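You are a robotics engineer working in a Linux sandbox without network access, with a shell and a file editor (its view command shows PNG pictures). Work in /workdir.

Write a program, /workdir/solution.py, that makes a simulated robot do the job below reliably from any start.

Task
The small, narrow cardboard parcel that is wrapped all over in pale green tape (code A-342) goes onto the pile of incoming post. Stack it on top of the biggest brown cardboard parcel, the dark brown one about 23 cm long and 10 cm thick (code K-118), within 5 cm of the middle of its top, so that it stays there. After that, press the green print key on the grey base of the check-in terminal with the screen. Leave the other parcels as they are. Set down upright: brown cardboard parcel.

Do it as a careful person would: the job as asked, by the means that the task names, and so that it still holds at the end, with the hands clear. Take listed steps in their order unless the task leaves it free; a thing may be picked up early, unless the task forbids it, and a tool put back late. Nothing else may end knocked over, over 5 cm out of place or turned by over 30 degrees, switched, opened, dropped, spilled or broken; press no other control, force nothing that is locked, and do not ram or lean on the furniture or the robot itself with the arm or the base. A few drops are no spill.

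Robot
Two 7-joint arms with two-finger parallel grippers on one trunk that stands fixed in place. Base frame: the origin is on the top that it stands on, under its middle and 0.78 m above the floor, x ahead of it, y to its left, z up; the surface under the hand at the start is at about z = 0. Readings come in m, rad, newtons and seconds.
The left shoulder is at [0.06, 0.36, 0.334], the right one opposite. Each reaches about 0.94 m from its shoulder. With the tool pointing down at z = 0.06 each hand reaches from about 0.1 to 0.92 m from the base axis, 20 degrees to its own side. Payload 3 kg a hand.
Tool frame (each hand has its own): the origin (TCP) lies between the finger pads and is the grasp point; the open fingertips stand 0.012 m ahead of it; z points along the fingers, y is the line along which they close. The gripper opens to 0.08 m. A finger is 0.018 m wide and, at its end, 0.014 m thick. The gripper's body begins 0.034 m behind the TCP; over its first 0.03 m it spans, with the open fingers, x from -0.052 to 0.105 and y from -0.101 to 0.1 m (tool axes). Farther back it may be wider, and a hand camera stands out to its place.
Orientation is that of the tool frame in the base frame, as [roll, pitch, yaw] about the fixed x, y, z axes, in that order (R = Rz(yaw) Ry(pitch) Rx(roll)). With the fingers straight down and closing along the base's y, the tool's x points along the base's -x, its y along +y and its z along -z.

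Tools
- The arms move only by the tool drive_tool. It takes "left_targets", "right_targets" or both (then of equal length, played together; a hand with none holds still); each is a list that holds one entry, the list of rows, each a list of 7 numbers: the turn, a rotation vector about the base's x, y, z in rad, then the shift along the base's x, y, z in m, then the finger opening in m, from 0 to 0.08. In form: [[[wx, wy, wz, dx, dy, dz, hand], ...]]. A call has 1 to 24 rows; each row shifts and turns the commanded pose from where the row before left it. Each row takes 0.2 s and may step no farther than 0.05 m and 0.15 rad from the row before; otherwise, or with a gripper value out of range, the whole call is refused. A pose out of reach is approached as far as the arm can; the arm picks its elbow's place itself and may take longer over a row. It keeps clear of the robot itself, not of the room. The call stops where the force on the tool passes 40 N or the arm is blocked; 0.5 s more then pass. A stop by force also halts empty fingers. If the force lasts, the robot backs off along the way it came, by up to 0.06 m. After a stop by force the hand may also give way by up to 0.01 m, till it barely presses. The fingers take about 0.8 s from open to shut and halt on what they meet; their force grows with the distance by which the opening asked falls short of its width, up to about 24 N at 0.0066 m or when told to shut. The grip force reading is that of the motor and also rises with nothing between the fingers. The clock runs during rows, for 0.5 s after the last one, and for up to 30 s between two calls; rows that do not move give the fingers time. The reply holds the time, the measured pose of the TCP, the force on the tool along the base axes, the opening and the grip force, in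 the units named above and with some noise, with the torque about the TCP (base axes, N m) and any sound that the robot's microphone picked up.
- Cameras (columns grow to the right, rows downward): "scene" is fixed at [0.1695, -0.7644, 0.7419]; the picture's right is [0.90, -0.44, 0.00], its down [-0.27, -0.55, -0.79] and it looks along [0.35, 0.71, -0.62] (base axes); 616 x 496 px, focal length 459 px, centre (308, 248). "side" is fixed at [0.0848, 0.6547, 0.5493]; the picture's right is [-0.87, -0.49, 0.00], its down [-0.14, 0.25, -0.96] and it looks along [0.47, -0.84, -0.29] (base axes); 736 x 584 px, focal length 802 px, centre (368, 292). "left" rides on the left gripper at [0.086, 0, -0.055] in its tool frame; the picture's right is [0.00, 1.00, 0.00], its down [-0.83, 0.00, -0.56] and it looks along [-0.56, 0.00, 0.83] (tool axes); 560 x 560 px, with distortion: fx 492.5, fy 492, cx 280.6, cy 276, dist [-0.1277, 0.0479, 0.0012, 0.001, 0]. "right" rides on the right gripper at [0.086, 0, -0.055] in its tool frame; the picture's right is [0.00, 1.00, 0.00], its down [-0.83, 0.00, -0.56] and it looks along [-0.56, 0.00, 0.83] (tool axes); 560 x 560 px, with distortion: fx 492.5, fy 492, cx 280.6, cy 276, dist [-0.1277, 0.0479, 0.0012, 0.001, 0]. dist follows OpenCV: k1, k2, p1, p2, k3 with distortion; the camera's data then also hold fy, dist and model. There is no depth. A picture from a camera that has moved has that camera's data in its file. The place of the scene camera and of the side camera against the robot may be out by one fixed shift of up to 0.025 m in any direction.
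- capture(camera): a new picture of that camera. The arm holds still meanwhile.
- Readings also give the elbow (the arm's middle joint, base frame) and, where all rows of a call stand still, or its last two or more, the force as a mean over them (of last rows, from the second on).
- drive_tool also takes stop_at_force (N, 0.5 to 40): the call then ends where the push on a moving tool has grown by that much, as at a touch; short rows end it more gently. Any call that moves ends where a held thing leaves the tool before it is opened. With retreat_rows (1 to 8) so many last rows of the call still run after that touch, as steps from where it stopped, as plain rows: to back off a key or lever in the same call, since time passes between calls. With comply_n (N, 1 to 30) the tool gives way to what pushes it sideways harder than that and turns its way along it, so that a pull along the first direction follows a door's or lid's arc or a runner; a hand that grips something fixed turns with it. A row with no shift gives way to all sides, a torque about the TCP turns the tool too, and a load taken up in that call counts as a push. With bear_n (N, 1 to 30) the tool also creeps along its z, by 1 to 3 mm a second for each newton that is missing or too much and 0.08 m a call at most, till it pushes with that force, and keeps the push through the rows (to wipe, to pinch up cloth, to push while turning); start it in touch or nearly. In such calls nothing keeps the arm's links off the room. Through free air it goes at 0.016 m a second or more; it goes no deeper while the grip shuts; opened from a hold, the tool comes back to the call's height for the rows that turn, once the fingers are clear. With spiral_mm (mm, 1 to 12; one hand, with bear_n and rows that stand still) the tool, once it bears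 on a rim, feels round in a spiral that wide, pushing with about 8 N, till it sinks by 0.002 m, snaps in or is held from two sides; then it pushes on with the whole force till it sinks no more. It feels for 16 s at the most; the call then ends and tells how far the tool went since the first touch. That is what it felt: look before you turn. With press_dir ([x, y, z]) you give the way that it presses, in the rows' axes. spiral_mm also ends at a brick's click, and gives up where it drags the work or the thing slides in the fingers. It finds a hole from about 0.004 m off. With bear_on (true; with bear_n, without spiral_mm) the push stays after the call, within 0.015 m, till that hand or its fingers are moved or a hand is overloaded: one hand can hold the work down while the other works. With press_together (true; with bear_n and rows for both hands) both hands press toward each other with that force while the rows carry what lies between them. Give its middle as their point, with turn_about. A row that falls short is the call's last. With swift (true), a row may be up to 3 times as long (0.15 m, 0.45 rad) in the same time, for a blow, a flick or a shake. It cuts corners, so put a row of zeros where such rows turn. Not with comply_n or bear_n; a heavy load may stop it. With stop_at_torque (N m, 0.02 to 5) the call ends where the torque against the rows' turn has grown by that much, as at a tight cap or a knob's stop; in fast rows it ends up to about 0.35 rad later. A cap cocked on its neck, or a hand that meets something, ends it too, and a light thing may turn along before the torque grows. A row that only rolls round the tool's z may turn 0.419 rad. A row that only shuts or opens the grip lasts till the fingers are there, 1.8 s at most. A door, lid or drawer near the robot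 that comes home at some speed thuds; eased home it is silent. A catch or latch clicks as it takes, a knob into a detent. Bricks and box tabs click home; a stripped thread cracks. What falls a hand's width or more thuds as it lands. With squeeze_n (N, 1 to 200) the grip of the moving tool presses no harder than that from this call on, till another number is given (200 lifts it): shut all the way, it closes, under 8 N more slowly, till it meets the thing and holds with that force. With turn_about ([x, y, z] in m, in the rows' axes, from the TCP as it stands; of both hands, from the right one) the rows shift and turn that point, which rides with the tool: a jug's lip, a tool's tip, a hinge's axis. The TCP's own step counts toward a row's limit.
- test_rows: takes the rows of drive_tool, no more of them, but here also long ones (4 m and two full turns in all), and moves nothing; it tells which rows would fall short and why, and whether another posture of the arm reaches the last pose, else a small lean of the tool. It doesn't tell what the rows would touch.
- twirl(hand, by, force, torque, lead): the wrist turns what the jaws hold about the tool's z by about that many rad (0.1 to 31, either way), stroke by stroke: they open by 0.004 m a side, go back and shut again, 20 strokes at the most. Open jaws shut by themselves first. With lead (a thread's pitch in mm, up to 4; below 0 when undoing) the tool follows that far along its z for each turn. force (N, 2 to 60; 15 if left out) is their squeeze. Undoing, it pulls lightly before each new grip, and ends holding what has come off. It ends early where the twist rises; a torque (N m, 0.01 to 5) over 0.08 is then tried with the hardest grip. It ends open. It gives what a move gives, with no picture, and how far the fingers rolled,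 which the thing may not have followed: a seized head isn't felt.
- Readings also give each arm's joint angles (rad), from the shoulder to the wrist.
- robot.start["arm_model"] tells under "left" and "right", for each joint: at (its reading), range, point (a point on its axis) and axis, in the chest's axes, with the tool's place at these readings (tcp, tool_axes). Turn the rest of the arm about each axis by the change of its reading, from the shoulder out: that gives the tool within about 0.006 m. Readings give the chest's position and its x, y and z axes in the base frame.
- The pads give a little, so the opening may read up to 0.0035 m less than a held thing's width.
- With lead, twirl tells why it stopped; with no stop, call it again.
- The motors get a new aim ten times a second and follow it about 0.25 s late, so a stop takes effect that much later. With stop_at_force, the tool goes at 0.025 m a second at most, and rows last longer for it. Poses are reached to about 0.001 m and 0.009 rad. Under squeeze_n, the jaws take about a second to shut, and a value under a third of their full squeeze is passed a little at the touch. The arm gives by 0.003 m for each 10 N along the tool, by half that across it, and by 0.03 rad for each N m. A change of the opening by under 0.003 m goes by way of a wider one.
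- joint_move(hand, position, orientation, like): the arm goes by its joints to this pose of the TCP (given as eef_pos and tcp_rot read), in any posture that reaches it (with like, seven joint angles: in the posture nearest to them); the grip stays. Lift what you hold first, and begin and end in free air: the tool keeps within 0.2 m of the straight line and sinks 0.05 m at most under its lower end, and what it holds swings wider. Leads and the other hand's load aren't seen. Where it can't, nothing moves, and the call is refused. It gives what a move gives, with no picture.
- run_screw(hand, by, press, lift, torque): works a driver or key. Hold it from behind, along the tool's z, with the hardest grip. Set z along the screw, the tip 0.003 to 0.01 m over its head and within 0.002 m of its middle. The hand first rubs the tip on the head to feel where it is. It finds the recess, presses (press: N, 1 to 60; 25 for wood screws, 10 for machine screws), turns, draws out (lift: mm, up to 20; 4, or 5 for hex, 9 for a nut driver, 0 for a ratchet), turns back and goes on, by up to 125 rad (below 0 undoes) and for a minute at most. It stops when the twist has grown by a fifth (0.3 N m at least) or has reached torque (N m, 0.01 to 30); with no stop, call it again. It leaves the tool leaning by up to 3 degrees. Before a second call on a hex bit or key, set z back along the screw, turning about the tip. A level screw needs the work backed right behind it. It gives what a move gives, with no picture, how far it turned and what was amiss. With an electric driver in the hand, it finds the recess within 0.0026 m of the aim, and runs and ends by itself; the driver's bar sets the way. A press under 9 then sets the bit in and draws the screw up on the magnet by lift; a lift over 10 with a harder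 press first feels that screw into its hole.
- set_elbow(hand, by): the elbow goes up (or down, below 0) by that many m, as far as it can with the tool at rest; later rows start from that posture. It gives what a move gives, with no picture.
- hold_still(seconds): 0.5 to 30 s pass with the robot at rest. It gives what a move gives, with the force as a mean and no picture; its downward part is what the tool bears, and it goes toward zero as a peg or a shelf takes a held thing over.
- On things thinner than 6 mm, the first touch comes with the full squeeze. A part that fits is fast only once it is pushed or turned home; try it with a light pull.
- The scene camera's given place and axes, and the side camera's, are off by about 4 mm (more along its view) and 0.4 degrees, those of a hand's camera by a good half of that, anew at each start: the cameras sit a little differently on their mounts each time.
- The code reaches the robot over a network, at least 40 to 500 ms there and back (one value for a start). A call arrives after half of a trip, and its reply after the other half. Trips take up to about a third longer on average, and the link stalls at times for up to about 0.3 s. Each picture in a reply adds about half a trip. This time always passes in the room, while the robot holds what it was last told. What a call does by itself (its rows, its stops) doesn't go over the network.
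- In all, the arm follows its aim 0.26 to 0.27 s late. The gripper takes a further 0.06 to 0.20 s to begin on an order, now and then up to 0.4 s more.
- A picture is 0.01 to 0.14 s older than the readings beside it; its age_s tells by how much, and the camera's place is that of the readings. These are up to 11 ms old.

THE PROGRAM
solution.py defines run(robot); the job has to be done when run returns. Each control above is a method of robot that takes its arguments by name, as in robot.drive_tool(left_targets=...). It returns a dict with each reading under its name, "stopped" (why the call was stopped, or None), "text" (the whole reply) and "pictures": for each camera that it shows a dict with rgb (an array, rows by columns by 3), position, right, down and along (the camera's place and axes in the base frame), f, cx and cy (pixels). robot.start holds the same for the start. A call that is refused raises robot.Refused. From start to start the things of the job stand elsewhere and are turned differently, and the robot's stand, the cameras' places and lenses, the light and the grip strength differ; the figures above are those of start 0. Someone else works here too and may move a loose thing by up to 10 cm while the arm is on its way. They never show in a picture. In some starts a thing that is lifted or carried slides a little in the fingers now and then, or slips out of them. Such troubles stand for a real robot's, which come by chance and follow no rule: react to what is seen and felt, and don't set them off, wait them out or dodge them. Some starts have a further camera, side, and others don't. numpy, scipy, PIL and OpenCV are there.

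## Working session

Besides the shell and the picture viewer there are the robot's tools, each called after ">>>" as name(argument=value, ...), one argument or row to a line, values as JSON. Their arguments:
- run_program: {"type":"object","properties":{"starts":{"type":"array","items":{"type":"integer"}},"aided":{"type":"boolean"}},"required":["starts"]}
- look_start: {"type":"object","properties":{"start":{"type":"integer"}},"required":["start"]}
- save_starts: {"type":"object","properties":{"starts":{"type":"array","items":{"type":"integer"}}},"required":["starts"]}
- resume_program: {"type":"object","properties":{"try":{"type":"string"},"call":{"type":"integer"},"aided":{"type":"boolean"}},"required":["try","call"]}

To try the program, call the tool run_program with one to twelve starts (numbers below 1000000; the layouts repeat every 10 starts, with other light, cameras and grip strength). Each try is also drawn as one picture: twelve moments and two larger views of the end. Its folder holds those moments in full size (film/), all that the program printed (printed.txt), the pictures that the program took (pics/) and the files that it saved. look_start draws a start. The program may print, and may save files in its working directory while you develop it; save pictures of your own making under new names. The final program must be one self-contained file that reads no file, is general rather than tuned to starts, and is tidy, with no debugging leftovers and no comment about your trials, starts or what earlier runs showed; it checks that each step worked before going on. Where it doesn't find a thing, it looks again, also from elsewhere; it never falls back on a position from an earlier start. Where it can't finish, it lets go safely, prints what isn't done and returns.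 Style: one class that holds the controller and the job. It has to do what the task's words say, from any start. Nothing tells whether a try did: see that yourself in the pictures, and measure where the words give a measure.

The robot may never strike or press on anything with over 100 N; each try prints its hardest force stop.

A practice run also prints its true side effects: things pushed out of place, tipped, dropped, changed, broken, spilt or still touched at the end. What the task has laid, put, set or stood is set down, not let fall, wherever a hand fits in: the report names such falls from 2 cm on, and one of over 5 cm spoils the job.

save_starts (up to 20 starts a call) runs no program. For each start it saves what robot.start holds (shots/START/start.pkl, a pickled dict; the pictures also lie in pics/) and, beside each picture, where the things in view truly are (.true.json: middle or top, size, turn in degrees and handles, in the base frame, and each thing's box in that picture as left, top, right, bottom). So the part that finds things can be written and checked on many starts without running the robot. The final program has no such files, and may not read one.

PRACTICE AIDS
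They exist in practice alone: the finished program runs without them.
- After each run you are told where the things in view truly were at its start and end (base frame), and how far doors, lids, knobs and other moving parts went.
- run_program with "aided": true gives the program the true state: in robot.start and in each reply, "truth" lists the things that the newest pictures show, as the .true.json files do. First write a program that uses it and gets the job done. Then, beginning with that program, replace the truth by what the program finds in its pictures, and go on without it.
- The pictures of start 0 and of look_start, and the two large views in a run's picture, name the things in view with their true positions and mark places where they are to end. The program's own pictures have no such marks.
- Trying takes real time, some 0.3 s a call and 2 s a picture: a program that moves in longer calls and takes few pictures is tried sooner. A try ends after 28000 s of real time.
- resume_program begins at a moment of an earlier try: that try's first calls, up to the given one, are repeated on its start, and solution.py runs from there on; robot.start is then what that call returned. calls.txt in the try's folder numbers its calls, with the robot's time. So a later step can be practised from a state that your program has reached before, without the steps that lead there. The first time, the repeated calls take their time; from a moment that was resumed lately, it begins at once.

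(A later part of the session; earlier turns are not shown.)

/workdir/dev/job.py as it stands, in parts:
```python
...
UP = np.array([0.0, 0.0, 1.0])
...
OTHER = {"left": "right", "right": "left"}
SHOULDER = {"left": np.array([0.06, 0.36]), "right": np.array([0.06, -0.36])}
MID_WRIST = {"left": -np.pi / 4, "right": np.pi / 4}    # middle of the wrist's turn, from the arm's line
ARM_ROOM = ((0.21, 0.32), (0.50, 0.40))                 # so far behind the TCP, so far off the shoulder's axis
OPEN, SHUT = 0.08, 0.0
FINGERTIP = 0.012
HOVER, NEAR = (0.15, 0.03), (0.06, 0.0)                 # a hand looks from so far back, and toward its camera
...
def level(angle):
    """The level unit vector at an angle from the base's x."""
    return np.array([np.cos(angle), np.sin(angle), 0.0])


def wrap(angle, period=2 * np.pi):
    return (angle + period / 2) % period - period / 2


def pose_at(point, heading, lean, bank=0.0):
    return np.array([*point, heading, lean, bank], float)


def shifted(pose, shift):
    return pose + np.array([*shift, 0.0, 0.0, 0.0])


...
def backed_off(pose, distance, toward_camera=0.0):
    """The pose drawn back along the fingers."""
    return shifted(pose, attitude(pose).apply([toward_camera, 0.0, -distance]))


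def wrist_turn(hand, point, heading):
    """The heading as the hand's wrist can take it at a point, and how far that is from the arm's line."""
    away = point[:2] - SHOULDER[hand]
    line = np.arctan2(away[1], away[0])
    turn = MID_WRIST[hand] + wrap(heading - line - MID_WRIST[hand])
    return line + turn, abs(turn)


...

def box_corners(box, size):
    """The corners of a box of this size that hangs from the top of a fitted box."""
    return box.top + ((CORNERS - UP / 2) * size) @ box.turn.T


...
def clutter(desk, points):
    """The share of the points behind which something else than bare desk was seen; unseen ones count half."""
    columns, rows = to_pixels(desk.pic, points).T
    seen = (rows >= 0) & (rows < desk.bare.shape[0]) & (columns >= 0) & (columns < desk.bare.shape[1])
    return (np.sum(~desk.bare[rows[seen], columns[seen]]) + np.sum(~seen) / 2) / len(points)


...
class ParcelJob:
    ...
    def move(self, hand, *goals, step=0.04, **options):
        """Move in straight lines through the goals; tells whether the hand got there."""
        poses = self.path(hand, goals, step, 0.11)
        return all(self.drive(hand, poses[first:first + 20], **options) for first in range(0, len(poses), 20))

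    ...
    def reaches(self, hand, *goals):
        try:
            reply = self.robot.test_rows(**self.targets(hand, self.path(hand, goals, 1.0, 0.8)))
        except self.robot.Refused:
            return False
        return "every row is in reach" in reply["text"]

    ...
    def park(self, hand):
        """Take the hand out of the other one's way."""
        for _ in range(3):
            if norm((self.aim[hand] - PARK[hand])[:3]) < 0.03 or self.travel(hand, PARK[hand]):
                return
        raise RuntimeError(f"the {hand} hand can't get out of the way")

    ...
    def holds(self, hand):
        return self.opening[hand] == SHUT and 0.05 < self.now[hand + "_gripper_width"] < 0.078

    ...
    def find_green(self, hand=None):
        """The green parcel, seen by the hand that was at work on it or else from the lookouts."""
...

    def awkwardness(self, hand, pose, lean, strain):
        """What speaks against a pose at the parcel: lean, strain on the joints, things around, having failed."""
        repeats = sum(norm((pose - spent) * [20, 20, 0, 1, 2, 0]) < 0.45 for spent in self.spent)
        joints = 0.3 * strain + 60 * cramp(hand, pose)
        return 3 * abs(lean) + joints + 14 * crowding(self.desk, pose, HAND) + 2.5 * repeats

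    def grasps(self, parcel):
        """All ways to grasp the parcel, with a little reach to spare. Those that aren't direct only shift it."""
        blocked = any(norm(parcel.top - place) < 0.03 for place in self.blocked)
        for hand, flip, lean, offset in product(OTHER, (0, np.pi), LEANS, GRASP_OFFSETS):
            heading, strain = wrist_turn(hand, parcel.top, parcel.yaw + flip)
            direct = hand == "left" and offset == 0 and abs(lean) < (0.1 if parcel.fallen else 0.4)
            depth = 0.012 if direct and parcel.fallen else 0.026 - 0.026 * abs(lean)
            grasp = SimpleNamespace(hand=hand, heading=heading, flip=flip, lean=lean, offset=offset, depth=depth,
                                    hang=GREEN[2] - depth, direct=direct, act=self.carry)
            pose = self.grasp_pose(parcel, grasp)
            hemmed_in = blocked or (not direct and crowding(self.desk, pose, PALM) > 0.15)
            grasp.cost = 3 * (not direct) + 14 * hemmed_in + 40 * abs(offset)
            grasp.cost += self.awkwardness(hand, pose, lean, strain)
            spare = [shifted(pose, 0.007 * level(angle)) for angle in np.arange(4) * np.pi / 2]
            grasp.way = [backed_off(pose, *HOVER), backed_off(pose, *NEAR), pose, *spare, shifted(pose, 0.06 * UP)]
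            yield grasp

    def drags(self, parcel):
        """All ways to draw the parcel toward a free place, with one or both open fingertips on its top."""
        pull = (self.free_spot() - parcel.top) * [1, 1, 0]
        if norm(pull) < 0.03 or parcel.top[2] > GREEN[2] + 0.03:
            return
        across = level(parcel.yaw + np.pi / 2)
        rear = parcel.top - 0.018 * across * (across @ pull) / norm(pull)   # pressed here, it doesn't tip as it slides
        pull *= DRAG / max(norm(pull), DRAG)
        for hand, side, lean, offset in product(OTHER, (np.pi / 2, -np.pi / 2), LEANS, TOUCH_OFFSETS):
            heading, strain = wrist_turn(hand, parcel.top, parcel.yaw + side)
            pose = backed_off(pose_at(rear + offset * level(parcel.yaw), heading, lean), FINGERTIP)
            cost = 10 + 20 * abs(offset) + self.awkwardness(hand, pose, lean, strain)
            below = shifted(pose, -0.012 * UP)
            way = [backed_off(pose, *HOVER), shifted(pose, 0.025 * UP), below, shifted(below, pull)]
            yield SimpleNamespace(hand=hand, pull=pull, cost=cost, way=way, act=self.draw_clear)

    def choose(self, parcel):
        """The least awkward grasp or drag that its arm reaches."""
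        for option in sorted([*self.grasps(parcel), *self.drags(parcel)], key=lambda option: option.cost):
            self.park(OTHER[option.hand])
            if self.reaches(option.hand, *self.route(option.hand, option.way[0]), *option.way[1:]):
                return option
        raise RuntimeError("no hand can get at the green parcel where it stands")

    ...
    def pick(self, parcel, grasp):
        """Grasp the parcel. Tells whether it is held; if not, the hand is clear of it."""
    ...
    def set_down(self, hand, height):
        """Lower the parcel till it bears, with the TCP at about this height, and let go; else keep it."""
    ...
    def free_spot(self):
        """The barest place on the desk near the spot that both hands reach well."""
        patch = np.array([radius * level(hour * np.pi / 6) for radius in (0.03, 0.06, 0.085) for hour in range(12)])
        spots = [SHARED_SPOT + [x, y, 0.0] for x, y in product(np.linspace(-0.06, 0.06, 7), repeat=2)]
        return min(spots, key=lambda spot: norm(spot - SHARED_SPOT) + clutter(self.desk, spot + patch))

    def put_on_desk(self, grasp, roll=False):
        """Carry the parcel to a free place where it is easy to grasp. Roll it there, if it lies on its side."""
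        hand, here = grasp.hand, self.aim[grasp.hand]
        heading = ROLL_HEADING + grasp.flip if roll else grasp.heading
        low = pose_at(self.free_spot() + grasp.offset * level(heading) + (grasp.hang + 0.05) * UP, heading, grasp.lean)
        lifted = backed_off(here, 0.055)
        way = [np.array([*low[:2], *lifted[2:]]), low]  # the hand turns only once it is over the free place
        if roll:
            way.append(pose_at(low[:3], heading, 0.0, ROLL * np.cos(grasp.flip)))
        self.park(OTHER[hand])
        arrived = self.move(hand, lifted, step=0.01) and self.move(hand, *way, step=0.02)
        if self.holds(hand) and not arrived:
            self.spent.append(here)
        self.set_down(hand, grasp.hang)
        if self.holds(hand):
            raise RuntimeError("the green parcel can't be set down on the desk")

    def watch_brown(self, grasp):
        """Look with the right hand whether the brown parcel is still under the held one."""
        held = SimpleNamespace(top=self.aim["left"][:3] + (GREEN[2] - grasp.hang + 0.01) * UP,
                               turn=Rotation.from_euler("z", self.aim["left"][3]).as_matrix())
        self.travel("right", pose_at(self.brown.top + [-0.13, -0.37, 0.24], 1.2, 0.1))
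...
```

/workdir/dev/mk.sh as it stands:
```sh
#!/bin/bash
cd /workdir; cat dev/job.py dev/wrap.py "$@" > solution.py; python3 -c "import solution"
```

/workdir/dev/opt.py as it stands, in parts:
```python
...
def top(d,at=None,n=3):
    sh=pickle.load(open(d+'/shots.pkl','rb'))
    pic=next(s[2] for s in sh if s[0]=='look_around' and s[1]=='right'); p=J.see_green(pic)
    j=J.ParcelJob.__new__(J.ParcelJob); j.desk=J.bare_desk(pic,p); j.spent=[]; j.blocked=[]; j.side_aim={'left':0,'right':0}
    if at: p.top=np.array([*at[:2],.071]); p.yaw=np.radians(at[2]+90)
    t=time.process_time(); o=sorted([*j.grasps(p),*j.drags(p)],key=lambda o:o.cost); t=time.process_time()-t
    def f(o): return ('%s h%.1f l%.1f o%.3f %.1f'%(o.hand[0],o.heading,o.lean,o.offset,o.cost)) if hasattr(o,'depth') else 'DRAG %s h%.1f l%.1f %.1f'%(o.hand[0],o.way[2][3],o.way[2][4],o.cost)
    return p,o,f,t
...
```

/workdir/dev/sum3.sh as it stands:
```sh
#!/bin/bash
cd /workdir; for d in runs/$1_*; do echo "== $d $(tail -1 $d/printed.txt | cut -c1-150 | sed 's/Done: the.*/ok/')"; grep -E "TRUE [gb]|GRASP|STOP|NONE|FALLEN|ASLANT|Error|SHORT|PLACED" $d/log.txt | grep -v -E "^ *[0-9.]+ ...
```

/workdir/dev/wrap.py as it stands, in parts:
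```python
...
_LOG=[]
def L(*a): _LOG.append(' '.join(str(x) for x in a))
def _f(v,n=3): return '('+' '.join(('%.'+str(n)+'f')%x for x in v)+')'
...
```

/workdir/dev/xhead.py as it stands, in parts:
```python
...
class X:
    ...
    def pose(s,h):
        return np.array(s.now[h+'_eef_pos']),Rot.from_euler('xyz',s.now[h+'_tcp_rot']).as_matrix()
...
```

```bash
cd /workdir && python3 - <<'E'
s=open('dev/job.py').read()
old="""        blocked = any(norm(parcel.top - place) < 0.03 for place in self.blocked)
"""
new="""        blocked = any(norm(parcel.top - place) < 0.03 for place in self.blocked)
        spot = self.free_spot()
"""
assert old in s; s=s.replace(old,new)
old="""pose, *spare, shifted(pose, 0.06 * UP)]
            yield grasp
"""
new="""pose, *spare, shifted(pose, 0.06 * UP)]
            if not direct:
                there = pose_at(spot + offset * level(heading) + grasp.hang * UP, heading, lean)
                grasp.way += [shifted(there, 0.06 * UP), shifted(there, -0.015 * UP)]
            yield grasp
"""
assert old in s; s=s.replace(old,new)
old="""        self.set_down(hand, grasp.hang)
        if self.holds(hand):
            raise RuntimeError("the green parcel can't be set down on the desk")
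"""
new="""        self.set_down(hand, grasp.hang)
        if self.holds(hand):                            # the arm doesn't get down there: put the parcel back
            self.spent.append(here)
            self.move(hand, lifted, step=0.02)
            self.set_down(hand, here[2])
        if self.holds(hand):
            raise RuntimeError("the green parcel can't be set down on the desk")
"""
assert old in s; s=s.replace(old,new)
open('dev/job.py','w').write(s)
E
cat > dev/res2.py <<'E'
# resume helper: the hands' headings as the wrists hold them
class Dev2(Dev):
    def work(s):
        for h in OTHER: s.aim[h][3]=wrist_turn(h,s.aim[h][:3],s.aim[h][3])[0]
        s.move('left',shifted(s.aim['left'],.08*UP)); s.park('left'); super().work()
Dev=Dev2
E
bash dev/mk.sh dev/res2.py
```

```text
(no output)
```

>>> resume_program(
  try="049_start5227",
  call=27,
  aided=true,
)

```text
start 5227: the program ran to its end; ended at 179 s after 79 calls; force stops 0; side effects: none; picture: runs/051_start5227/film.png
truly, at the start (base frame, m): cardboard parcel middle [0.285, -0.417, 0.036], turned 138.0 degrees; cardboard parcel middle [0.607, 0.227, 0.196], turned -105.0 degrees; print key middle [0.532, -0.145, 0.049], slid to -0.0 (shut 0.0, open 0.003)
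truly, at the end (base frame, m): cardboard parcel middle [0.605, 0.225, 0.273], turned -106.0 degrees; cardboard parcel middle [0.607, 0.227, 0.196], turned -105.0 degrees; print key middle [0.532, -0.145, 0.049], slid to -0.0 (shut 0.0, open 0.003); large padded mailer middle [0.584, 0.254, 0.122], turned -95.0 degrees; padded mailer middle [0.609, 0.222, 0.118], turned -95.0 degrees; dark mailing bag middle [0.52, 0.306, 0.087], turned -74.0 degrees
truly, parts that move: print key slides from 0 (shut) to 3 (open) mm: -0 at the start, -0 to 3 on the way, -0 at the end; mode dial turns from -40 (shut) to 40 (open) degrees: -40 at the start, -40 to -40 on the way, -40 at the end; undo key slides from 0 (shut) to 3 (open) mm: -0 at the start, -0 to -0 on the way, -0 at the end; terminal power switch turns from -12 (shut) to 12 (open) degrees: 12 at the start, 12 to 12 on the way, 12 at the end; feed key slides from 0 (shut) to 3 (open) mm: -0 at the start, -0 to -0 on the way, -0 at the end; printer lid turns from 0 (shut) to 105 (open) degrees: -0 at the start, -0 to -0 on the way, -0 at the end
Done: the green parcel stands on the brown one and the print key was pressed.
```

```bash
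cd /workdir && cp dev/job_v7.py solution.py; bash dev/sum3.sh 051 170; grep -E "put_on_desk|set_down|pick" runs/051_*/log.txt | sed -E 's/ T \([^)]*\)//' | cut -c1-150 | head -12
```

```text
== runs/051_start5227 ok
 TRUE g [0.373, -0.432, 0.036] 138.0 0
 GRASP {'right', -2.3, 0.3, 0.0, 0.0, 5.16}
 SHORT of (0.362 -0.190 0.162 -2.296 0.304 0.000) at (0.342 -0.211 0.131 -2.296 0.304 0.000) ["right hand out of reach, approached as far as the arm can: row 1 (row 1: th
 TRUE g [0.315, -0.244, 0.036] 138.0 0
 GRASP {'left', -2.29, 0.0, 0.0, 1.0, 0.34}
 TRUE g [0.605, 0.225, 0.273] -106.0 3
 71.2 pick r 1 (0.389 -0.415 0.108) w 0.0797 F (0.9 -0.3 -0.1) q (-1.5 -0.6 1.6 2.8 0.6 0.7 1.8) miss (1 1 2 -1 4 -2) 
 75.8 pick r 19 (0.377 -0.427 0.056) w 0.0797 F (0.5 0.2 -0.1) q (-1.8 -0.6 2.0 2.8 0.8 0.5 1.7) miss (-0 1 2 -1 4 -2) 
 79.5 put_on_desk r 6 (0.386 -0.414 0.107) w 0.0670 F (0.4 -0.1 -2.0) q (-1.5 -0.6 1.6 2.8 0.7 0.7 1.8) miss (-2 1 1 -1 4 0) 
 82.5 put_on_desk r 11 (0.319 -0.238 0.105) w 0.0670 F (0.0 0.3 -2.5) q (-0.8 -1.0 1.6 2.8 1.1 1.1 2.0) miss (-2 2 3 -1 4 -2) 
 87.0 set_down r 20 (0.320 -0.239 0.056) w 0.0670 F (-0.5 0.2 -2.6) q (-1.0 -0.9 1.8 2.8 1.2 1.0 2.0) miss (-1 1 12 -1 4 0) STOP stopped in row 19 (ri
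111.1 pick l 1 (0.316 -0.243 0.100) w 0.0797 F (-0.1 0.0 0.1) q (1.0 0.6 0.2 1.8 -0.2 0.7 -1.0) miss (0 -1 -1 -5 -3 2) 
115.7 pick l 19 (0.316 -0.243 0.046) w 0.0797 F (-0.2 0.5 -0.6) q (1.0 0.7 0.2 1.8 -0.2 0.6 -1.0) miss (1 -1 1 -5 -3 2) 
135.4 set_down l 20 (0.604 0.226 0.287) w 0.0670 F (-0.4 0.3 -1.7) q (0.3 0.1 -0.0 2.1 -0.0 1.0 -0.0) miss (1 0 22 -3 2 6) STOP stopped in row 15 (lef
```

```bash
cd /workdir && python3 - <<'E'
s=open('dev/job.py').read()
old=s[s.index("def wrist_turn("):s.index("def box_corners(")]
new='''def arm_line(hand, point):
    """The direction from the hand's shoulder to a point, seen from above."""
    return np.arctan2(point[1] - SHOULDER[hand][1], point[0] - SHOULDER[hand][0])


def wrist_heading(hand, point, heading):
    """The heading as the hand's wrist can take it at a point."""
    middle = arm_line(hand, point) + MID_WRIST[hand]
    return middle + wrap(heading - middle)


def overturn(hand, pose):
    """How far (rad) a pose turns the wrist into the end of its range, where the elbow has to swing out."""
    return max(0.0, abs(pose[3] - arm_line(hand, pose) - MID_WRIST[hand]) - EASY_TURN)


def cramp(hand, pose):
    """How much room (m) the arm lacks in a pose: there its elbow is bent to the limit or its wrist is straight."""
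    return max(0.0, *(room - norm(backed_off(pose, back)[:2] - SHOULDER[hand]) for back, room in ARM_ROOM))


'''
s=s.replace(old,new)
def rep(old,new):
    global s
    assert s.count(old)==1,old; s=s.replace(old,new)
rep("""from the arm's line
ARM_ROOM""","""from the arm's line
EASY_TURN = 2.4                                         # so far the wrist turns freely from there
ARM_ROOM""")
rep("def awkwardness(self, hand, pose, lean, strain):","def awkwardness(self, hand, pose, lean):")
rep("        joints = 0.3 * strain + 60 * cramp(hand, pose)\n","        joints = 0.3 * abs(pose[3] - arm_line(hand, pose)) + 6 * overturn(hand, pose) + 60 * cramp(hand, pose)\n")
rep("heading, strain = wrist_turn(hand, parcel.top, parcel.yaw + flip)","heading = wrist_heading(hand, parcel.top, parcel.yaw + flip)")
rep("heading, strain = wrist_turn(hand, parcel.top, parcel.yaw + side)","heading = wrist_heading(hand, parcel.top, parcel.yaw + side)")
rep("""            grasp.cost = 3 * (not direct) + 14 * hemmed_in + 40 * abs(offset)
            grasp.cost += self.awkwardness(hand, pose, lean, strain)
""","""            grasp.cost = 14 * hemmed_in + 40 * abs(offset) + self.awkwardness(hand, pose, lean)
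""")
rep("""grasp.hang * UP, heading, lean)
                grasp.way +=""","""grasp.hang * UP, heading, lean)
                grasp.cost += 3 + 6 * overturn(hand, there)
                grasp.way +=""")
rep("self.awkwardness(hand, pose, lean, strain)","self.awkwardness(hand, pose, lean)")
open('dev/job.py','w').write(s)
E
awk 'length>120{print FILENAME": "FNR": "length}' dev/job.py
cat > dev/corner3.py <<'E'
# experiment: again and again, turn the parcel, draw it to a random corner place, and recover to a direct grasp
class Dev2(Dev):
    spot=None
    def free_spot(s): return s.spot if s.spot is not None else super().free_spot()
    def grasps(s,p): return [] if s.spot is not None else super().grasps(p)
    def again(s,h,p): s.last_place=p.top; return s.find_green(h)
    def work(s):
        p=s.find_green(); rng=np.random.default_rng(int(s.robot.start['pictures']['left']['rgb'].sum())%100000)
        for k in range(11):
            n0=len(_LOG); acts=[]; p0=p; s.spent=[]; s.blocked=[]
            for _ in range(10):
                o=s.choose(p)
                if getattr(o,'direct',0) and not p.fallen: break
                acts.append('%s%s h%.1f l%.1f'%('G' if hasattr(o,'depth') else 'D',o.hand[0],o.way[2][3],o.way[2][4])+(' FALLEN' if p.fallen else ''))
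                o.act(p,o); p=s.again(o.hand,p)
            t=_LOG[n0:]
            L('EXP',_f(p0.top[:2],2),'%.0f'%np.degrees(wrap(p0.yaw,np.pi)),acts,'ALL10'*(len(acts)==10),'S40'*sum('40 N' in l for l in t),'slip'*sum('left the tool' in l for l in t),'short'*sum('out of reach' in l for l in t))
            # turn it and carry it part of the way
            if s.pick(p,o):
                h=wrist_heading('left',p.top,rng.uniform(-2.7,-0.2)); up=shifted(s.aim['left'],.04*UP); mid=pose_at([.32,-.26,up[2]],up[3],o.lean)
                low=pose_at([rng.uniform(.29,.35),rng.uniform(-.39,-.33),up[2]],h,o.lean)
                s.move('left',up,step=.01) and s.move('left',mid,pose_at(mid[:3],h,o.lean),*([low] if s.reaches('left',low,shifted(low,-.05*UP)) else []),step=.02); s.set_down('left',o.hang)
            p=s.again('left',p)
            foot=np.array([a*level(p.yaw)+b*level(p.yaw+np.pi/2) for a in np.linspace(-.075,.075,7) for b in np.linspace(-.042,.042,5)])
            for _ in range(300):
                q=np.array([rng.uniform(.19,.43),rng.uniform(-.51,-.30),0])
                if clutter(s.desk,q+foot+.03*UP)<.01 and norm(q[:2]-SHOULDER['right'])>.165 and (q[1]<-.41 or q[0]<.25) and norm((q-p.top)[:2])<.16: s.spot=q; break
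            for _ in range(3):
                if s.spot is None or norm((p.top-s.spot)[:2])<.031 or p.fallen: break
                try: o=s.choose(p)
                except RuntimeError: break
                o.act(p,o); p=s.again(o.hand,p)
            s.spot=None; s.last_place=p.top; p=s.find_green()
    def look(s,hand):
        r=super().look(hand); del s.shots[:-12]; return r
Dev=Dev2
E
sed -i 's/wrist_turn(h,s.aim\[h\]\[:3\],s.aim\[h\]\[3\])\[0\]/wrist_heading(h,s.aim[h][:3],s.aim[h][3])/' dev/res2.py
python3 dev/opt.py 2>&1 | cut -c1-170 | head -9; bash dev/mk.sh dev/corner3.py
```

```text
2000 None 0.33s r h0.3 l-0.3 o0.000 4.7 | r h0.3 l-0.5 o0.000 5.3 | r h0.3 l-0.3 o0.025 5.7 | r h0.3 l-0.5 o0.025 6.3
2000 (0.344, -0.5, -78) 0.32s DRAG r h-1.4 l-0.3 14.6 | DRAG r h-1.4 l0.0 15.0 | DRAG r h-1.4 l0.0 15.6 | DRAG r h-1.4 l-0.5 15.9
2000 (0.34, -0.47, -78) 0.32s DRAG r h-1.4 l-0.3 13.7 | DRAG r h-1.4 l-0.5 14.3 | DRAG r h-1.4 l-0.3 14.6 | DRAG r h-1.4 l-0.3 15.0
2000 (0.34, -0.45, -78) 0.33s r h0.2 l-0.3 o0.025 7.0 | r h0.2 l-0.3 o0.050 7.9 | r h0.2 l-0.5 o0.025 8.2 | r h0.2 l0.0 o0.050 8.8
2000 (0.257, -0.428, -75) 0.32s r h0.3 l-0.5 o0.025 6.3 | r h0.3 l-0.5 o0.000 6.7 | r h0.3 l-0.3 o0.050 6.8 | r h0.3 l-0.3 o0.025 7.2
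2000 (0.41, -0.42, -75) 0.32s r h0.3 l-0.3 o0.000 5.3 | r h0.3 l0.0 o0.000 5.8 | r h0.3 l-0.3 o0.025 6.3 | r h0.3 l-0.3 o-0.025 6.3
2010 None 0.32s r h0.3 l-0.3 o0.000 4.7 | r h0.3 l-0.5 o0.000 5.3 | r h0.3 l-0.3 o0.025 5.7 | r h0.3 l-0.5 o0.025 6.3
2020 None 0.31s r h0.3 l-0.3 o0.000 4.7 | r h0.3 l-0.5 o0.000 5.3 | r h0.3 l-0.3 o0.025 5.7 | r h0.3 l-0.3 o-0.025 6.1
2030 None 0.16s r h0.3 l-0.3 o0.000 4.7 | r h0.3 l-0.5 o0.000 5.3 | r h0.3 l-0.3 o0.025 5.7 | r h0.3 l-0.3 o-0.025 6.2
```

>>> run_program(
  starts=[2300,2307,2317,2301],
  aided=true,
)

```text
start 2300: the program ran to its end; ended at 1086 s after 682 calls; force stops 1, the hardest at 40 N; side effects: none; picture: runs/052_start2300/film.png
truly, at the start (base frame, m): cardboard parcel middle [0.32, -0.404, 0.036], turned -75.0 degrees; cardboard parcel middle [0.607, 0.177, 0.196], turned -105.0 degrees; print key middle [0.532, -0.195, 0.049], slid to -0.0 (shut 0.0, open 0.003); large padded mailer middle [0.584, 0.204, 0.122], turned -95.0 degrees; padded mailer middle [0.609, 0.172, 0.118], turned -95.0 degrees; parcel terminal plug middle [0.77, -0.43, 0.16], turned -90.0 degrees; feed key middle [0.555, -0.55, 0.08], slid to -0.0 (shut 0.0, open 0.003); printer lid middle [0.639, -0.52, 0.085], turned to -0.0 degrees (shut 0.0, open 105.0); dark mailing bag middle [0.52, 0.256, 0.087], turned -74.0 degrees; mode dial middle [0.548, -0.312, 0.054], turned to -40.0 degrees (shut -40.0, open 40.0); label printer middle [0.61, -0.52, 0.039], turned -90.0 degrees; undo key middle [0.532, -0.242, 0.049], slid to -0.0 (shut 0.0, open 0.003); terminal power switch middle [0.536, -0.13, 0.048], turned to 12.0 degrees (shut -12.0, open 12.0); cardboard parcel middle [0.702, 0.065, 0.056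], turned -86.0 degrees; scanner plug middle [0.635, -0.135, 0.069], turned -90.0 degrees
truly, at the end (base frame, m): cardboard parcel middle [0.422, -0.465, 0.036], turned -149.0 degrees; cardboard parcel middle [0.607, 0.177, 0.196], turned -105.0 degrees; print key middle [0.532, -0.195, 0.049], slid to -0.0 (shut 0.0, open 0.003); large padded mailer middle [0.584, 0.204, 0.122], turned -95.0 degrees; dark mailing bag middle [0.52, 0.256, 0.087], turned -74.0 degrees; padded mailer middle [0.609, 0.172, 0.118], turned -95.0 degrees; mode dial middle [0.548, -0.312, 0.054], turned to -40.0 degrees (shut -40.0, open 40.0); undo key middle [0.532, -0.242, 0.049], slid to -0.0 (shut 0.0, open 0.003)
truly, parts that move: print key slides from 0 (shut) to 3 (open) mm: -0 at the start, -0 to -0 on the way, -0 at the end; feed key slides from 0 (shut) to 3 (open) mm: -0 at the start, -0 to -0 on the way, -0 at the end; printer lid turns from 0 (shut) to 105 (open) degrees: -0 at the start, -0 to -0 on the way, -0 at the end; mode dial turns from -40 (shut) to 40 (open) degrees: -40 at the start, -40 to -40 on the way, -40 at the end; undo key slides from 0 (shut) to 3 (open) mm: -0 at the start, -0 to -0 on the way, -0 at the end; terminal power switch turns from -12 (shut) to 12 (open) degrees: 12 at the start, 12 to 12 on the way, 12 at the end; parcel scale tare button slides from 0 (shut) to 2 (open) mm: -0 at the start, -0 to -0 on the way, -0 at the end
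Done: the green parcel stands on the brown one and the print key was pressed.

start 2307: the program ran to its end; ended at 949 s after 512 calls; force stops 0; side effects: none; picture: runs/052_start2307/film.png
truly, at the start (base frame, m): cardboard parcel middle [0.285, -0.417, 0.036], turned 138.0 degrees; cardboard parcel middle [0.607, 0.227, 0.196], turned -105.0 degrees; print key middle [0.532, -0.145, 0.049], slid to -0.0 (shut 0.0, open 0.003); feed key middle [0.555, -0.5, 0.08], slid to -0.0 (shut 0.0, open 0.003); printer lid middle [0.639, -0.47, 0.085], turned to -0.0 degrees (shut 0.0, open 105.0); parcel terminal plug middle [0.77, -0.38, 0.16], turned -90.0 degrees; mode dial middle [0.548, -0.262, 0.054], turned to -40.0 degrees (shut -40.0, open 40.0); label printer middle [0.61, -0.47, 0.039], turned -90.0 degrees; undo key middle [0.532, -0.192, 0.049], slid to -0.0 (shut 0.0, open 0.003); large padded mailer middle [0.584, 0.254, 0.122], turned -95.0 degrees; parcel scale middle [0.345, -0.64, 0.19], turned -90.0 degrees
truly, at the end (base frame, m): cardboard parcel middle [0.336, -0.433, 0.036], turned -123.0 degrees; cardboard parcel middle [0.607, 0.227, 0.196], turned -105.0 degrees; print key middle [0.532, -0.145, 0.049], slid to -0.0 (shut 0.0, open 0.003); large padded mailer middle [0.584, 0.254, 0.122], turned -95.0 degrees; padded mailer middle [0.609, 0.222, 0.118], turned -95.0 degrees; dark mailing bag middle [0.52, 0.306, 0.087], turned -74.0 degrees; mode dial middle [0.548, -0.262, 0.054], turned to -40.0 degrees (shut -40.0, open 40.0); undo key middle [0.532, -0.192, 0.049], slid to -0.0 (shut 0.0, open 0.003)
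truly, parts that move: print key slides from 0 (shut) to 3 (open) mm: -0 at the start, -0 to -0 on the way, -0 at the end; feed key slides from 0 (shut) to 3 (open) mm: -0 at the start, -0 to -0 on the way, -0 at the end; printer lid turns from 0 (shut) to 105 (open) degrees: -0 at the start, -0 to -0 on the way, -0 at the end; mode dial turns from -40 (shut) to 40 (open) degrees: -40 at the start, -40 to -40 on the way, -40 at the end; undo key slides from 0 (shut) to 3 (open) mm: -0 at the start, -0 to -0 on the way, -0 at the end; terminal power switch turns from -12 (shut) to 12 (open) degrees: 12 at the start, 12 to 12 on the way, 12 at the end; parcel scale tare button slides from 0 (shut) to 2 (open) mm: -0 at the start, -0 to -0 on the way, -0 at the end
Done: the green parcel stands on the brown one and the print key was pressed.

start 2317: the program ran to its end; ended at 1234 s after 717 calls; force stops 1, the hardest at 40 N; side effects: none; picture: runs/052_start2317/film.png
truly, at the start (base frame, m): cardboard parcel middle [0.285, -0.417, 0.036], turned 138.0 degrees; cardboard parcel middle [0.607, 0.227, 0.196], turned -105.0 degrees; print key middle [0.532, -0.145, 0.049], slid to -0.0 (shut 0.0, open 0.003); parcel terminal plug middle [0.77, -0.38, 0.16], turned -90.0 degrees; mode dial middle [0.548, -0.262, 0.054], turned to -40.0 degrees (shut -40.0, open 40.0); printer lid middle [0.639, -0.47, 0.085], turned to -0.0 degrees (shut 0.0, open 105.0); feed key middle [0.555, -0.5, 0.08], slid to -0.0 (shut 0.0, open 0.003); undo key middle [0.532, -0.192, 0.049], slid to -0.0 (shut 0.0, open 0.003)
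truly, at the end (base frame, m): cardboard parcel middle [0.318, -0.42, 0.036], turned 176.0 degrees; cardboard parcel middle [0.607, 0.227, 0.196], turned -105.0 degrees; print key middle [0.532, -0.145, 0.049], slid to -0.0 (shut 0.0, open 0.003); large padded mailer middle [0.584, 0.254, 0.122], turned -95.0 degrees; padded mailer middle [0.609, 0.222, 0.118], turned -95.0 degrees; dark mailing bag middle [0.52, 0.306, 0.087], turned -74.0 degrees; mode dial middle [0.548, -0.262, 0.054], turned to -40.0 degrees (shut -40.0, open 40.0)
truly, parts that move: print key slides from 0 (shut) to 3 (open) mm: -0 at the start, -0 to -0 on the way, -0 at the end; mode dial turns from -40 (shut) to 40 (open) degrees: -40 at the start, -40 to -40 on the way, -40 at the end; printer lid turns from 0 (shut) to 105 (open) degrees: -0 at the start, -0 to -0 on the way, -0 at the end; feed key slides from 0 (shut) to 3 (open) mm: -0 at the start, -0 to -0 on the way, -0 at the end; undo key slides from 0 (shut) to 3 (open) mm: -0 at the start, -0 to -0 on the way, -0 at the end; terminal power switch turns from -12 (shut) to 12 (open) degrees: 12 at the start, 12 to 12 on the way, 12 at the end; parcel scale tare button slides from 0 (shut) to 2 (open) mm: -0 at the start, -0 to -0 on the way, -0 at the end
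Done: the green parcel stands on the brown one and the print key was pressed.

start 2301: the program ran to its end; ended at 871 s after 559 calls; force stops 0; side effects: none; picture: runs/052_start2301/film.png
truly, at the start (base frame, m): cardboard parcel middle [0.234, -0.271, 0.036], turned -159.0 degrees; cardboard parcel middle [0.607, 0.227, 0.196], turned -105.0 degrees; print key middle [0.532, -0.145, 0.049], slid to -0.0 (shut 0.0, open 0.003); parcel terminal plug middle [0.77, -0.38, 0.16], turned -90.0 degrees; feed key middle [0.555, -0.5, 0.08], slid to -0.0 (shut 0.0, open 0.003); printer lid middle [0.639, -0.47, 0.085], turned to -0.0 degrees (shut 0.0, open 105.0); large padded mailer middle [0.584, 0.254, 0.122], turned -95.0 degrees; mode dial middle [0.548, -0.262, 0.054], turned to -40.0 degrees (shut -40.0, open 40.0); label printer middle [0.61, -0.47, 0.039], turned -90.0 degrees; padded mailer middle [0.609, 0.222, 0.118], turned -95.0 degrees; undo key middle [0.532, -0.192, 0.049], slid to -0.0 (shut 0.0, open 0.003); label printer plug middle [0.77, -0.62, 0.16], turned -90.0 degrees; parcel terminal cord middle [0.733, -0.366, 0.04]; dark mailing bag middle [0.52, 0.306, 0.087], turned -74.0 degrees
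truly, at the end (base frame, m): cardboard parcel middle [0.367, -0.436, 0.036], turned -132.0 degrees; cardboard parcel middle [0.607, 0.227, 0.196], turned -105.0 degrees; print key middle [0.532, -0.145, 0.049], slid to -0.0 (shut 0.0, open 0.003); large padded mailer middle [0.584, 0.254, 0.122], turned -95.0 degrees; padded mailer middle [0.609, 0.222, 0.118], turned -95.0 degrees; dark mailing bag middle [0.52, 0.306, 0.087], turned -74.0 degrees; mode dial middle [0.548, -0.262, 0.054], turned to -40.0 degrees (shut -40.0, open 40.0); undo key middle [0.532, -0.192, 0.049], slid to -0.0 (shut 0.0, open 0.003)
truly, parts that move: print key slides from 0 (shut) to 3 (open) mm: -0 at the start, -0 to -0 on the way, -0 at the end; feed key slides from 0 (shut) to 3 (open) mm: -0 at the start, -0 to -0 on the way, -0 at the end; printer lid turns from 0 (shut) to 105 (open) degrees: -0 at the start, -0 to -0 on the way, -0 at the end; mode dial turns from -40 (shut) to 40 (open) degrees: -40 at the start, -40 to -40 on the way, -40 at the end; undo key slides from 0 (shut) to 3 (open) mm: -0 at the start, -0 to -0 on the way, -0 at the end; terminal power switch turns from -12 (shut) to 12 (open) degrees: 12 at the start, 12 to 12 on the way, 12 at the end; parcel scale tare button slides from 0 (shut) to 2 (open) mm: -0 at the start, -0 to -0 on the way, -0 at the end
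Done: the green parcel stands on the brown one and the print key was pressed.
```

```bash
cd /workdir && cp dev/job_v7.py solution.py; for d in runs/052_*; do echo "== $d"; grep -h EXP $d/log.txt | sed -E "s/EXP //; s/'//g; s/ +/ /g"; done
```

```text
== runs/052_start2300
(0.32 -0.41) 15 [Gr h0.3 l-0.3] 
(0.25 -0.43) 53 [] 
(0.26 -0.32) -27 [] 
(0.24 -0.43) -40 [Gr h-0.7 l-0.5] 
(0.43 -0.41) -70 [Gr h-1.2 l-0.3] 
(0.37 -0.45) -89 [Gl h-1.6 l0.5] 
(0.29 -0.41) 76 [] 
(0.36 -0.45) 77 [Gl h-1.8 l0.5] 
(0.23 -0.41) 84 [Dl h-3.2 l0.3] 
(0.26 -0.48) 88 [Gl h-1.6 l0.3] 
(0.27 -0.44) -70 [Gr h-1.2 l-0.5] 
== runs/052_start2301
(0.23 -0.28) -68 [Gl h-1.2 l0.3] 
(0.28 -0.41) 50 [] 
(0.22 -0.34) -84 [Dl h-3.0 l0.3] 
(0.28 -0.40) -28 [] 
(0.42 -0.42) -45 [Gl h-0.8 l0.3] 
(0.27 -0.43) -53 [Gr h-0.9 l-0.5] 
(0.26 -0.36) 32 [] 
(0.25 -0.38) -74 [Gl h-1.3 l-0.0] 
(0.32 -0.42) -61 [] 
(0.22 -0.42) -24 [Dl h-2.0 l0.5] 
(0.24 -0.32) -12 [] 
== runs/052_start2307
(0.28 -0.41) 49 [] 
(0.37 -0.42) 44 [Gr h0.8 l-0.3] 
(0.32 -0.41) 52 [] 
(0.33 -0.40) -71 [] 
(0.43 -0.42) -21 [Gl h-0.4 l0.3] 
(0.22 -0.31) -77 [Dl h-2.9 l0.3] 
(0.27 -0.42) -26 [Dl h-2.0 l0.5] 
(0.25 -0.40) -88 [Gl h-1.5 l0.3] 
(0.40 -0.40) -37 [] 
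(0.30 -0.41) -68 [] 
(0.33 -0.42) 85 [] 
== runs/052_start2317
(0.28 -0.42) 49 [] 
(0.22 -0.44) 46 [Gl h-2.3 l-0.0] 
(0.24 -0.33) -88 [Gl h-1.5 l0.5] 
(0.32 -0.41) 54 [] 
(0.23 -0.35) 71 [Gl h-1.9 l0.3] 
(0.24 -0.35) -56 [Gl h-1.0 l-0.0] 
(0.26 -0.33) 66 [] 
(0.24 -0.34) 65 [Gl h-2.0 l0.5] 
(0.23 -0.44) -52 [Gr h2.2 l0.6, Dl h-2.4 l0.5, Dr h-2.5 l0.5, Dl h-2.4 l0.5, Gr h-0.9 l-0.5] S40 
(0.28 -0.42) 87 [] 
(0.39 -0.43) -68 [] 
```

```bash
cd /workdir && for n in 2300 2317; do echo == $n; grep -B9 -A3 "40 N" runs/052_start$n/log.txt | grep -v "  look" | sed -E 's/ T \([^)]*\)//; s/stopped in //; s/the force on the tool //; s/misfit //' | cut -c1-190; done; grep -n -E "ASLANT|FALLEN|NONE" runs/052_*/log.txt | cut -c1-190 | head
```

```text
== 2300
1037.8 park l 8 (0.423 0.252 0.498) w 0.0800 F (0.0 -0.6 0.2) q (-0.3 -0.5 0.4 2.0 0.2 1.7 0.1) miss (3 2 -2 -2 -11 2) 
  GRASP(drag) (0.35 -0.39 0.07 0.55 -0.30 0.00) {'hand': 'right', 'cost': 11.73} tests 5
1041.8 draw_clear r 11 (0.400 -0.361 0.464) w 0.0801 F (-0.1 0.2 -0.2) q (0.1 -0.7 -0.1 2.4 -0.0 1.5 -0.9) miss (0 -1 4 -3 -0 1) 
1043.7 draw_clear r 6 (0.357 -0.382 0.236) w 0.0801 F (0.6 -0.8 -0.4) q (-0.0 -0.5 0.1 2.8 -0.1 1.1 -0.5) miss (-2 -0 1 -1 -2 2) 
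  see_green (0.349 -0.391 0.071) 121 1.0 fill 1.00 ERR along 1.4 lat 0.8 z -0.2 yaw 0.3
1046.5 draw_clear r 7 (0.344 -0.390 0.106) w 0.0801 F (-0.3 0.0 -0.5) q (-0.1 -0.1 0.1 2.9 -0.3 0.6 -0.4) miss (-1 -1 -1 2 -0 4) 
1049.2 draw_clear r 13 (0.346 -0.392 0.085) w 0.0801 F (0.9 0.5 0.1) q (-0.1 -0.0 0.0 2.9 -0.3 0.6 -0.3) miss (0 -3 15 1 -0 0) STOP row 10 (right hand): changed by as much as was asked; the 
  SHORT of (0.346 -0.389 0.071 0.546 -0.300 0.000) at (0.346 -0.392 0.085 0.547 -0.300 0.000) 
1052.3 draw_clear r 20 (0.364 -0.409 0.085) w 0.0801 F (-0.1 0.4 0.8) q (-0.1 0.0 0.0 2.8 -0.3 0.6 -0.4) miss (-38 40 0 1 3 -1) STOP row 12 (right hand): passed its limit at 40 N (the readin
  SHORT of (0.402 -0.449 0.085 0.547 -0.300 0.000) at (0.364 -0.409 0.085 0.548 -0.297 -0.001) 
1054.0 draw_clear r 5 (0.363 -0.408 0.110) w 0.0801 F (0.0 0.5 -0.8) q (-0.1 -0.1 0.0 2.9 -0.3 0.6 -0.4) miss (-0 1 -1 0 -0 2) 
1055.6 draw_clear r 4 (0.378 -0.404 0.263) w 0.0801 F (0.3 0.0 0.3) q (-0.1 -0.5 0.0 2.7 -0.2 1.2 -0.5) miss (2 -3 1 0 4 0) 
== 2317
  see_green (0.225 -0.441 0.070) 129 0.4 fill 1.00 ERR along -1.5 lat -2.9 z -1.3 yaw -1.7
879.8 park l 12 (0.349 -0.038 0.419) w 0.0802 F (0.3 0.1 -0.8) q (0.4 -0.2 0.5 2.1 0.1 1.3 -0.4) miss (-1 2 -1 0 5 2) 
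883.1 park l 12 (0.419 0.250 0.501) w 0.0802 F (1.0 0.5 -0.7) q (0.1 -0.4 0.1 2.1 0.1 1.7 0.2) miss (-1 0 1 -2 4 -4) 
  GRASP(drag) (0.27 -0.52 0.07 -2.46 0.50 0.00) {'hand': 'right', 'cost': 19.71} tests 38
888.1 draw_clear r 18 (0.400 -0.362 0.459) w 0.0801 F (0.4 0.2 0.5) q (-0.2 -0.7 0.2 2.4 0.1 1.5 0.5) miss (0 -2 -1 -11 3 -4) 
892.6 draw_clear r 18 (0.349 -0.457 0.198) w 0.0801 F (0.2 -0.3 -0.2) q (-1.2 -0.7 1.2 2.8 0.3 1.0 2.0) miss (-1 -2 -0 -7 1 2) 
  see_green (0.224 -0.444 0.069) 129 0.5 fill 0.98 ERR along -0.3 lat -5.9 z -2.2 yaw -2.5
896.5 draw_clear r 7 (0.285 -0.509 0.120) w 0.0801 F (-0.3 0.2 1.1) q (-1.5 -0.8 1.6 2.9 0.7 0.8 1.7) miss (11 8 14 -5 1 4) STOP row 7 (right hand): passed its limit at 40 N (the readings ar
  SHORT of (0.274 -0.517 0.106 -2.455 0.500 0.000) at (0.285 -0.509 0.120 -2.461 0.501 0.004) 
898.4 draw_clear r 5 (0.287 -0.509 0.144) w 0.0801 F (-1.3 0.3 0.7) q (-1.4 -0.9 1.4 2.9 0.6 0.9 1.7) miss (1 -0 -1 1 0 -2) 
900.1 draw_clear r 4 (0.364 -0.448 0.261) w 0.0801 F (0.1 -0.4 -0.6) q (-1.3 -1.0 1.2 2.7 0.5 1.3 1.8) miss (1 -0 -1 -1 -1 2) 
runs/052_start2301/log.txt:104:  see_green (0.225 -0.336 0.072) 276 misfit 1.2 fill 0.98 ASLANT 8 ERR along 1.2 lat -1.2 z 1.2 yaw -2.0
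runs/052_start2301/log.txt:564:  see_green (0.244 -0.325 0.054) 348 misfit 1.3 fill 0.99 ASLANT 10 ERR along 5.3 lat 5.4 z -16.7 yaw 1.3
runs/052_start2307/log.txt:115:  see_green (0.318 -0.415 0.069) 232 misfit 1.7 fill 0.88 ASLANT 7 ERR along 4.6 lat 1.2 z -1.9 yaw 1.3
runs/052_start2317/log.txt:473:  see_green (0.229 -0.439 0.078) 128 misfit 1.1 fill 0.99 ASLANT 8 ERR along -4.2 lat -2.1 z 6.8 yaw -3.2
runs/052_start2317/log.txt:490:  see_green (0.211 -0.420 0.064) 132 misfit 1.1 fill 0.92 ASLANT 7 ERR along -22.0 lat -1.9 z -7.2 yaw 0.9
```

```bash
cd /workdir && python3 - <<'E'
s=open('dev/job.py').read()
old="way = [backed_off(pose, *HOVER), shifted(pose, 0.025 * UP), below, shifted(below, pull)]"
assert s.count(old)==1
s=s.replace(old,old.replace("0.025","0.045"))
open('dev/job.py','w').write(s)
E
awk 'length>120{print FILENAME": "FNR": "length}' dev/job.py; diff dev/job_v7.py dev/job.py | grep '^>' | cut -c1-125; cp dev/job.py dev/job_v8.py; cp dev/job.py solution.py; python3 -c "import solution"; md5sum solution.py
```

```text
> EASY_TURN = 2.4                                         # so far the wrist turns freely from there
> def arm_line(hand, point):
>     """The direction from the hand's shoulder to a point, seen from above."""
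>     return np.arctan2(point[1] - SHOULDER[hand][1], point[0] - SHOULDER[hand][0])
> 
> 
> def wrist_heading(hand, point, heading):
>     """The heading as the hand's wrist can take it at a point."""
>     middle = arm_line(hand, point) + MID_WRIST[hand]
>     return middle + wrap(heading - middle)
> 
> 
> def overturn(hand, pose):
>     """How far (rad) a pose turns the wrist into the end of its range, where the elbow has to swing out."""
>     return max(0.0, abs(pose[3] - arm_line(hand, pose) - MID_WRIST[hand]) - EASY_TURN)
>     def awkwardness(self, hand, pose, lean):
>         joints = 0.3 * abs(pose[3] - arm_line(hand, pose)) + 6 * overturn(hand, pose) + 60 * cramp(hand, pose)
>         spot = self.free_spot()
>             heading = wrist_heading(hand, parcel.top, parcel.yaw + flip)
>             grasp.cost = 14 * hemmed_in + 40 * abs(offset) + self.awkwardness(hand, pose, lean)
>             if not direct:
>                 there = pose_at(spot + offset * level(heading) + grasp.hang * UP, heading, lean)
>                 grasp.cost += 3 + 6 * overturn(hand, there)
>                 grasp.way += [shifted(there, 0.06 * UP), shifted(there, -0.015 * UP)]
>             heading = wrist_heading(hand, parcel.top, parcel.yaw + side)
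>             cost = 10 + 20 * abs(offset) + self.awkwardness(hand, pose, lean)
>             way = [backed_off(pose, *HOVER), shifted(pose, 0.045 * UP), below, shifted(below, pull)]
>         if self.holds(hand):                            # the arm doesn't get down there: put the parcel back
>             self.spent.append(here)
>             self.move(hand, lifted, step=0.02)
>             self.set_down(hand, here[2])
da0c72465e8367082efcb33fb923ea20  solution.py
```

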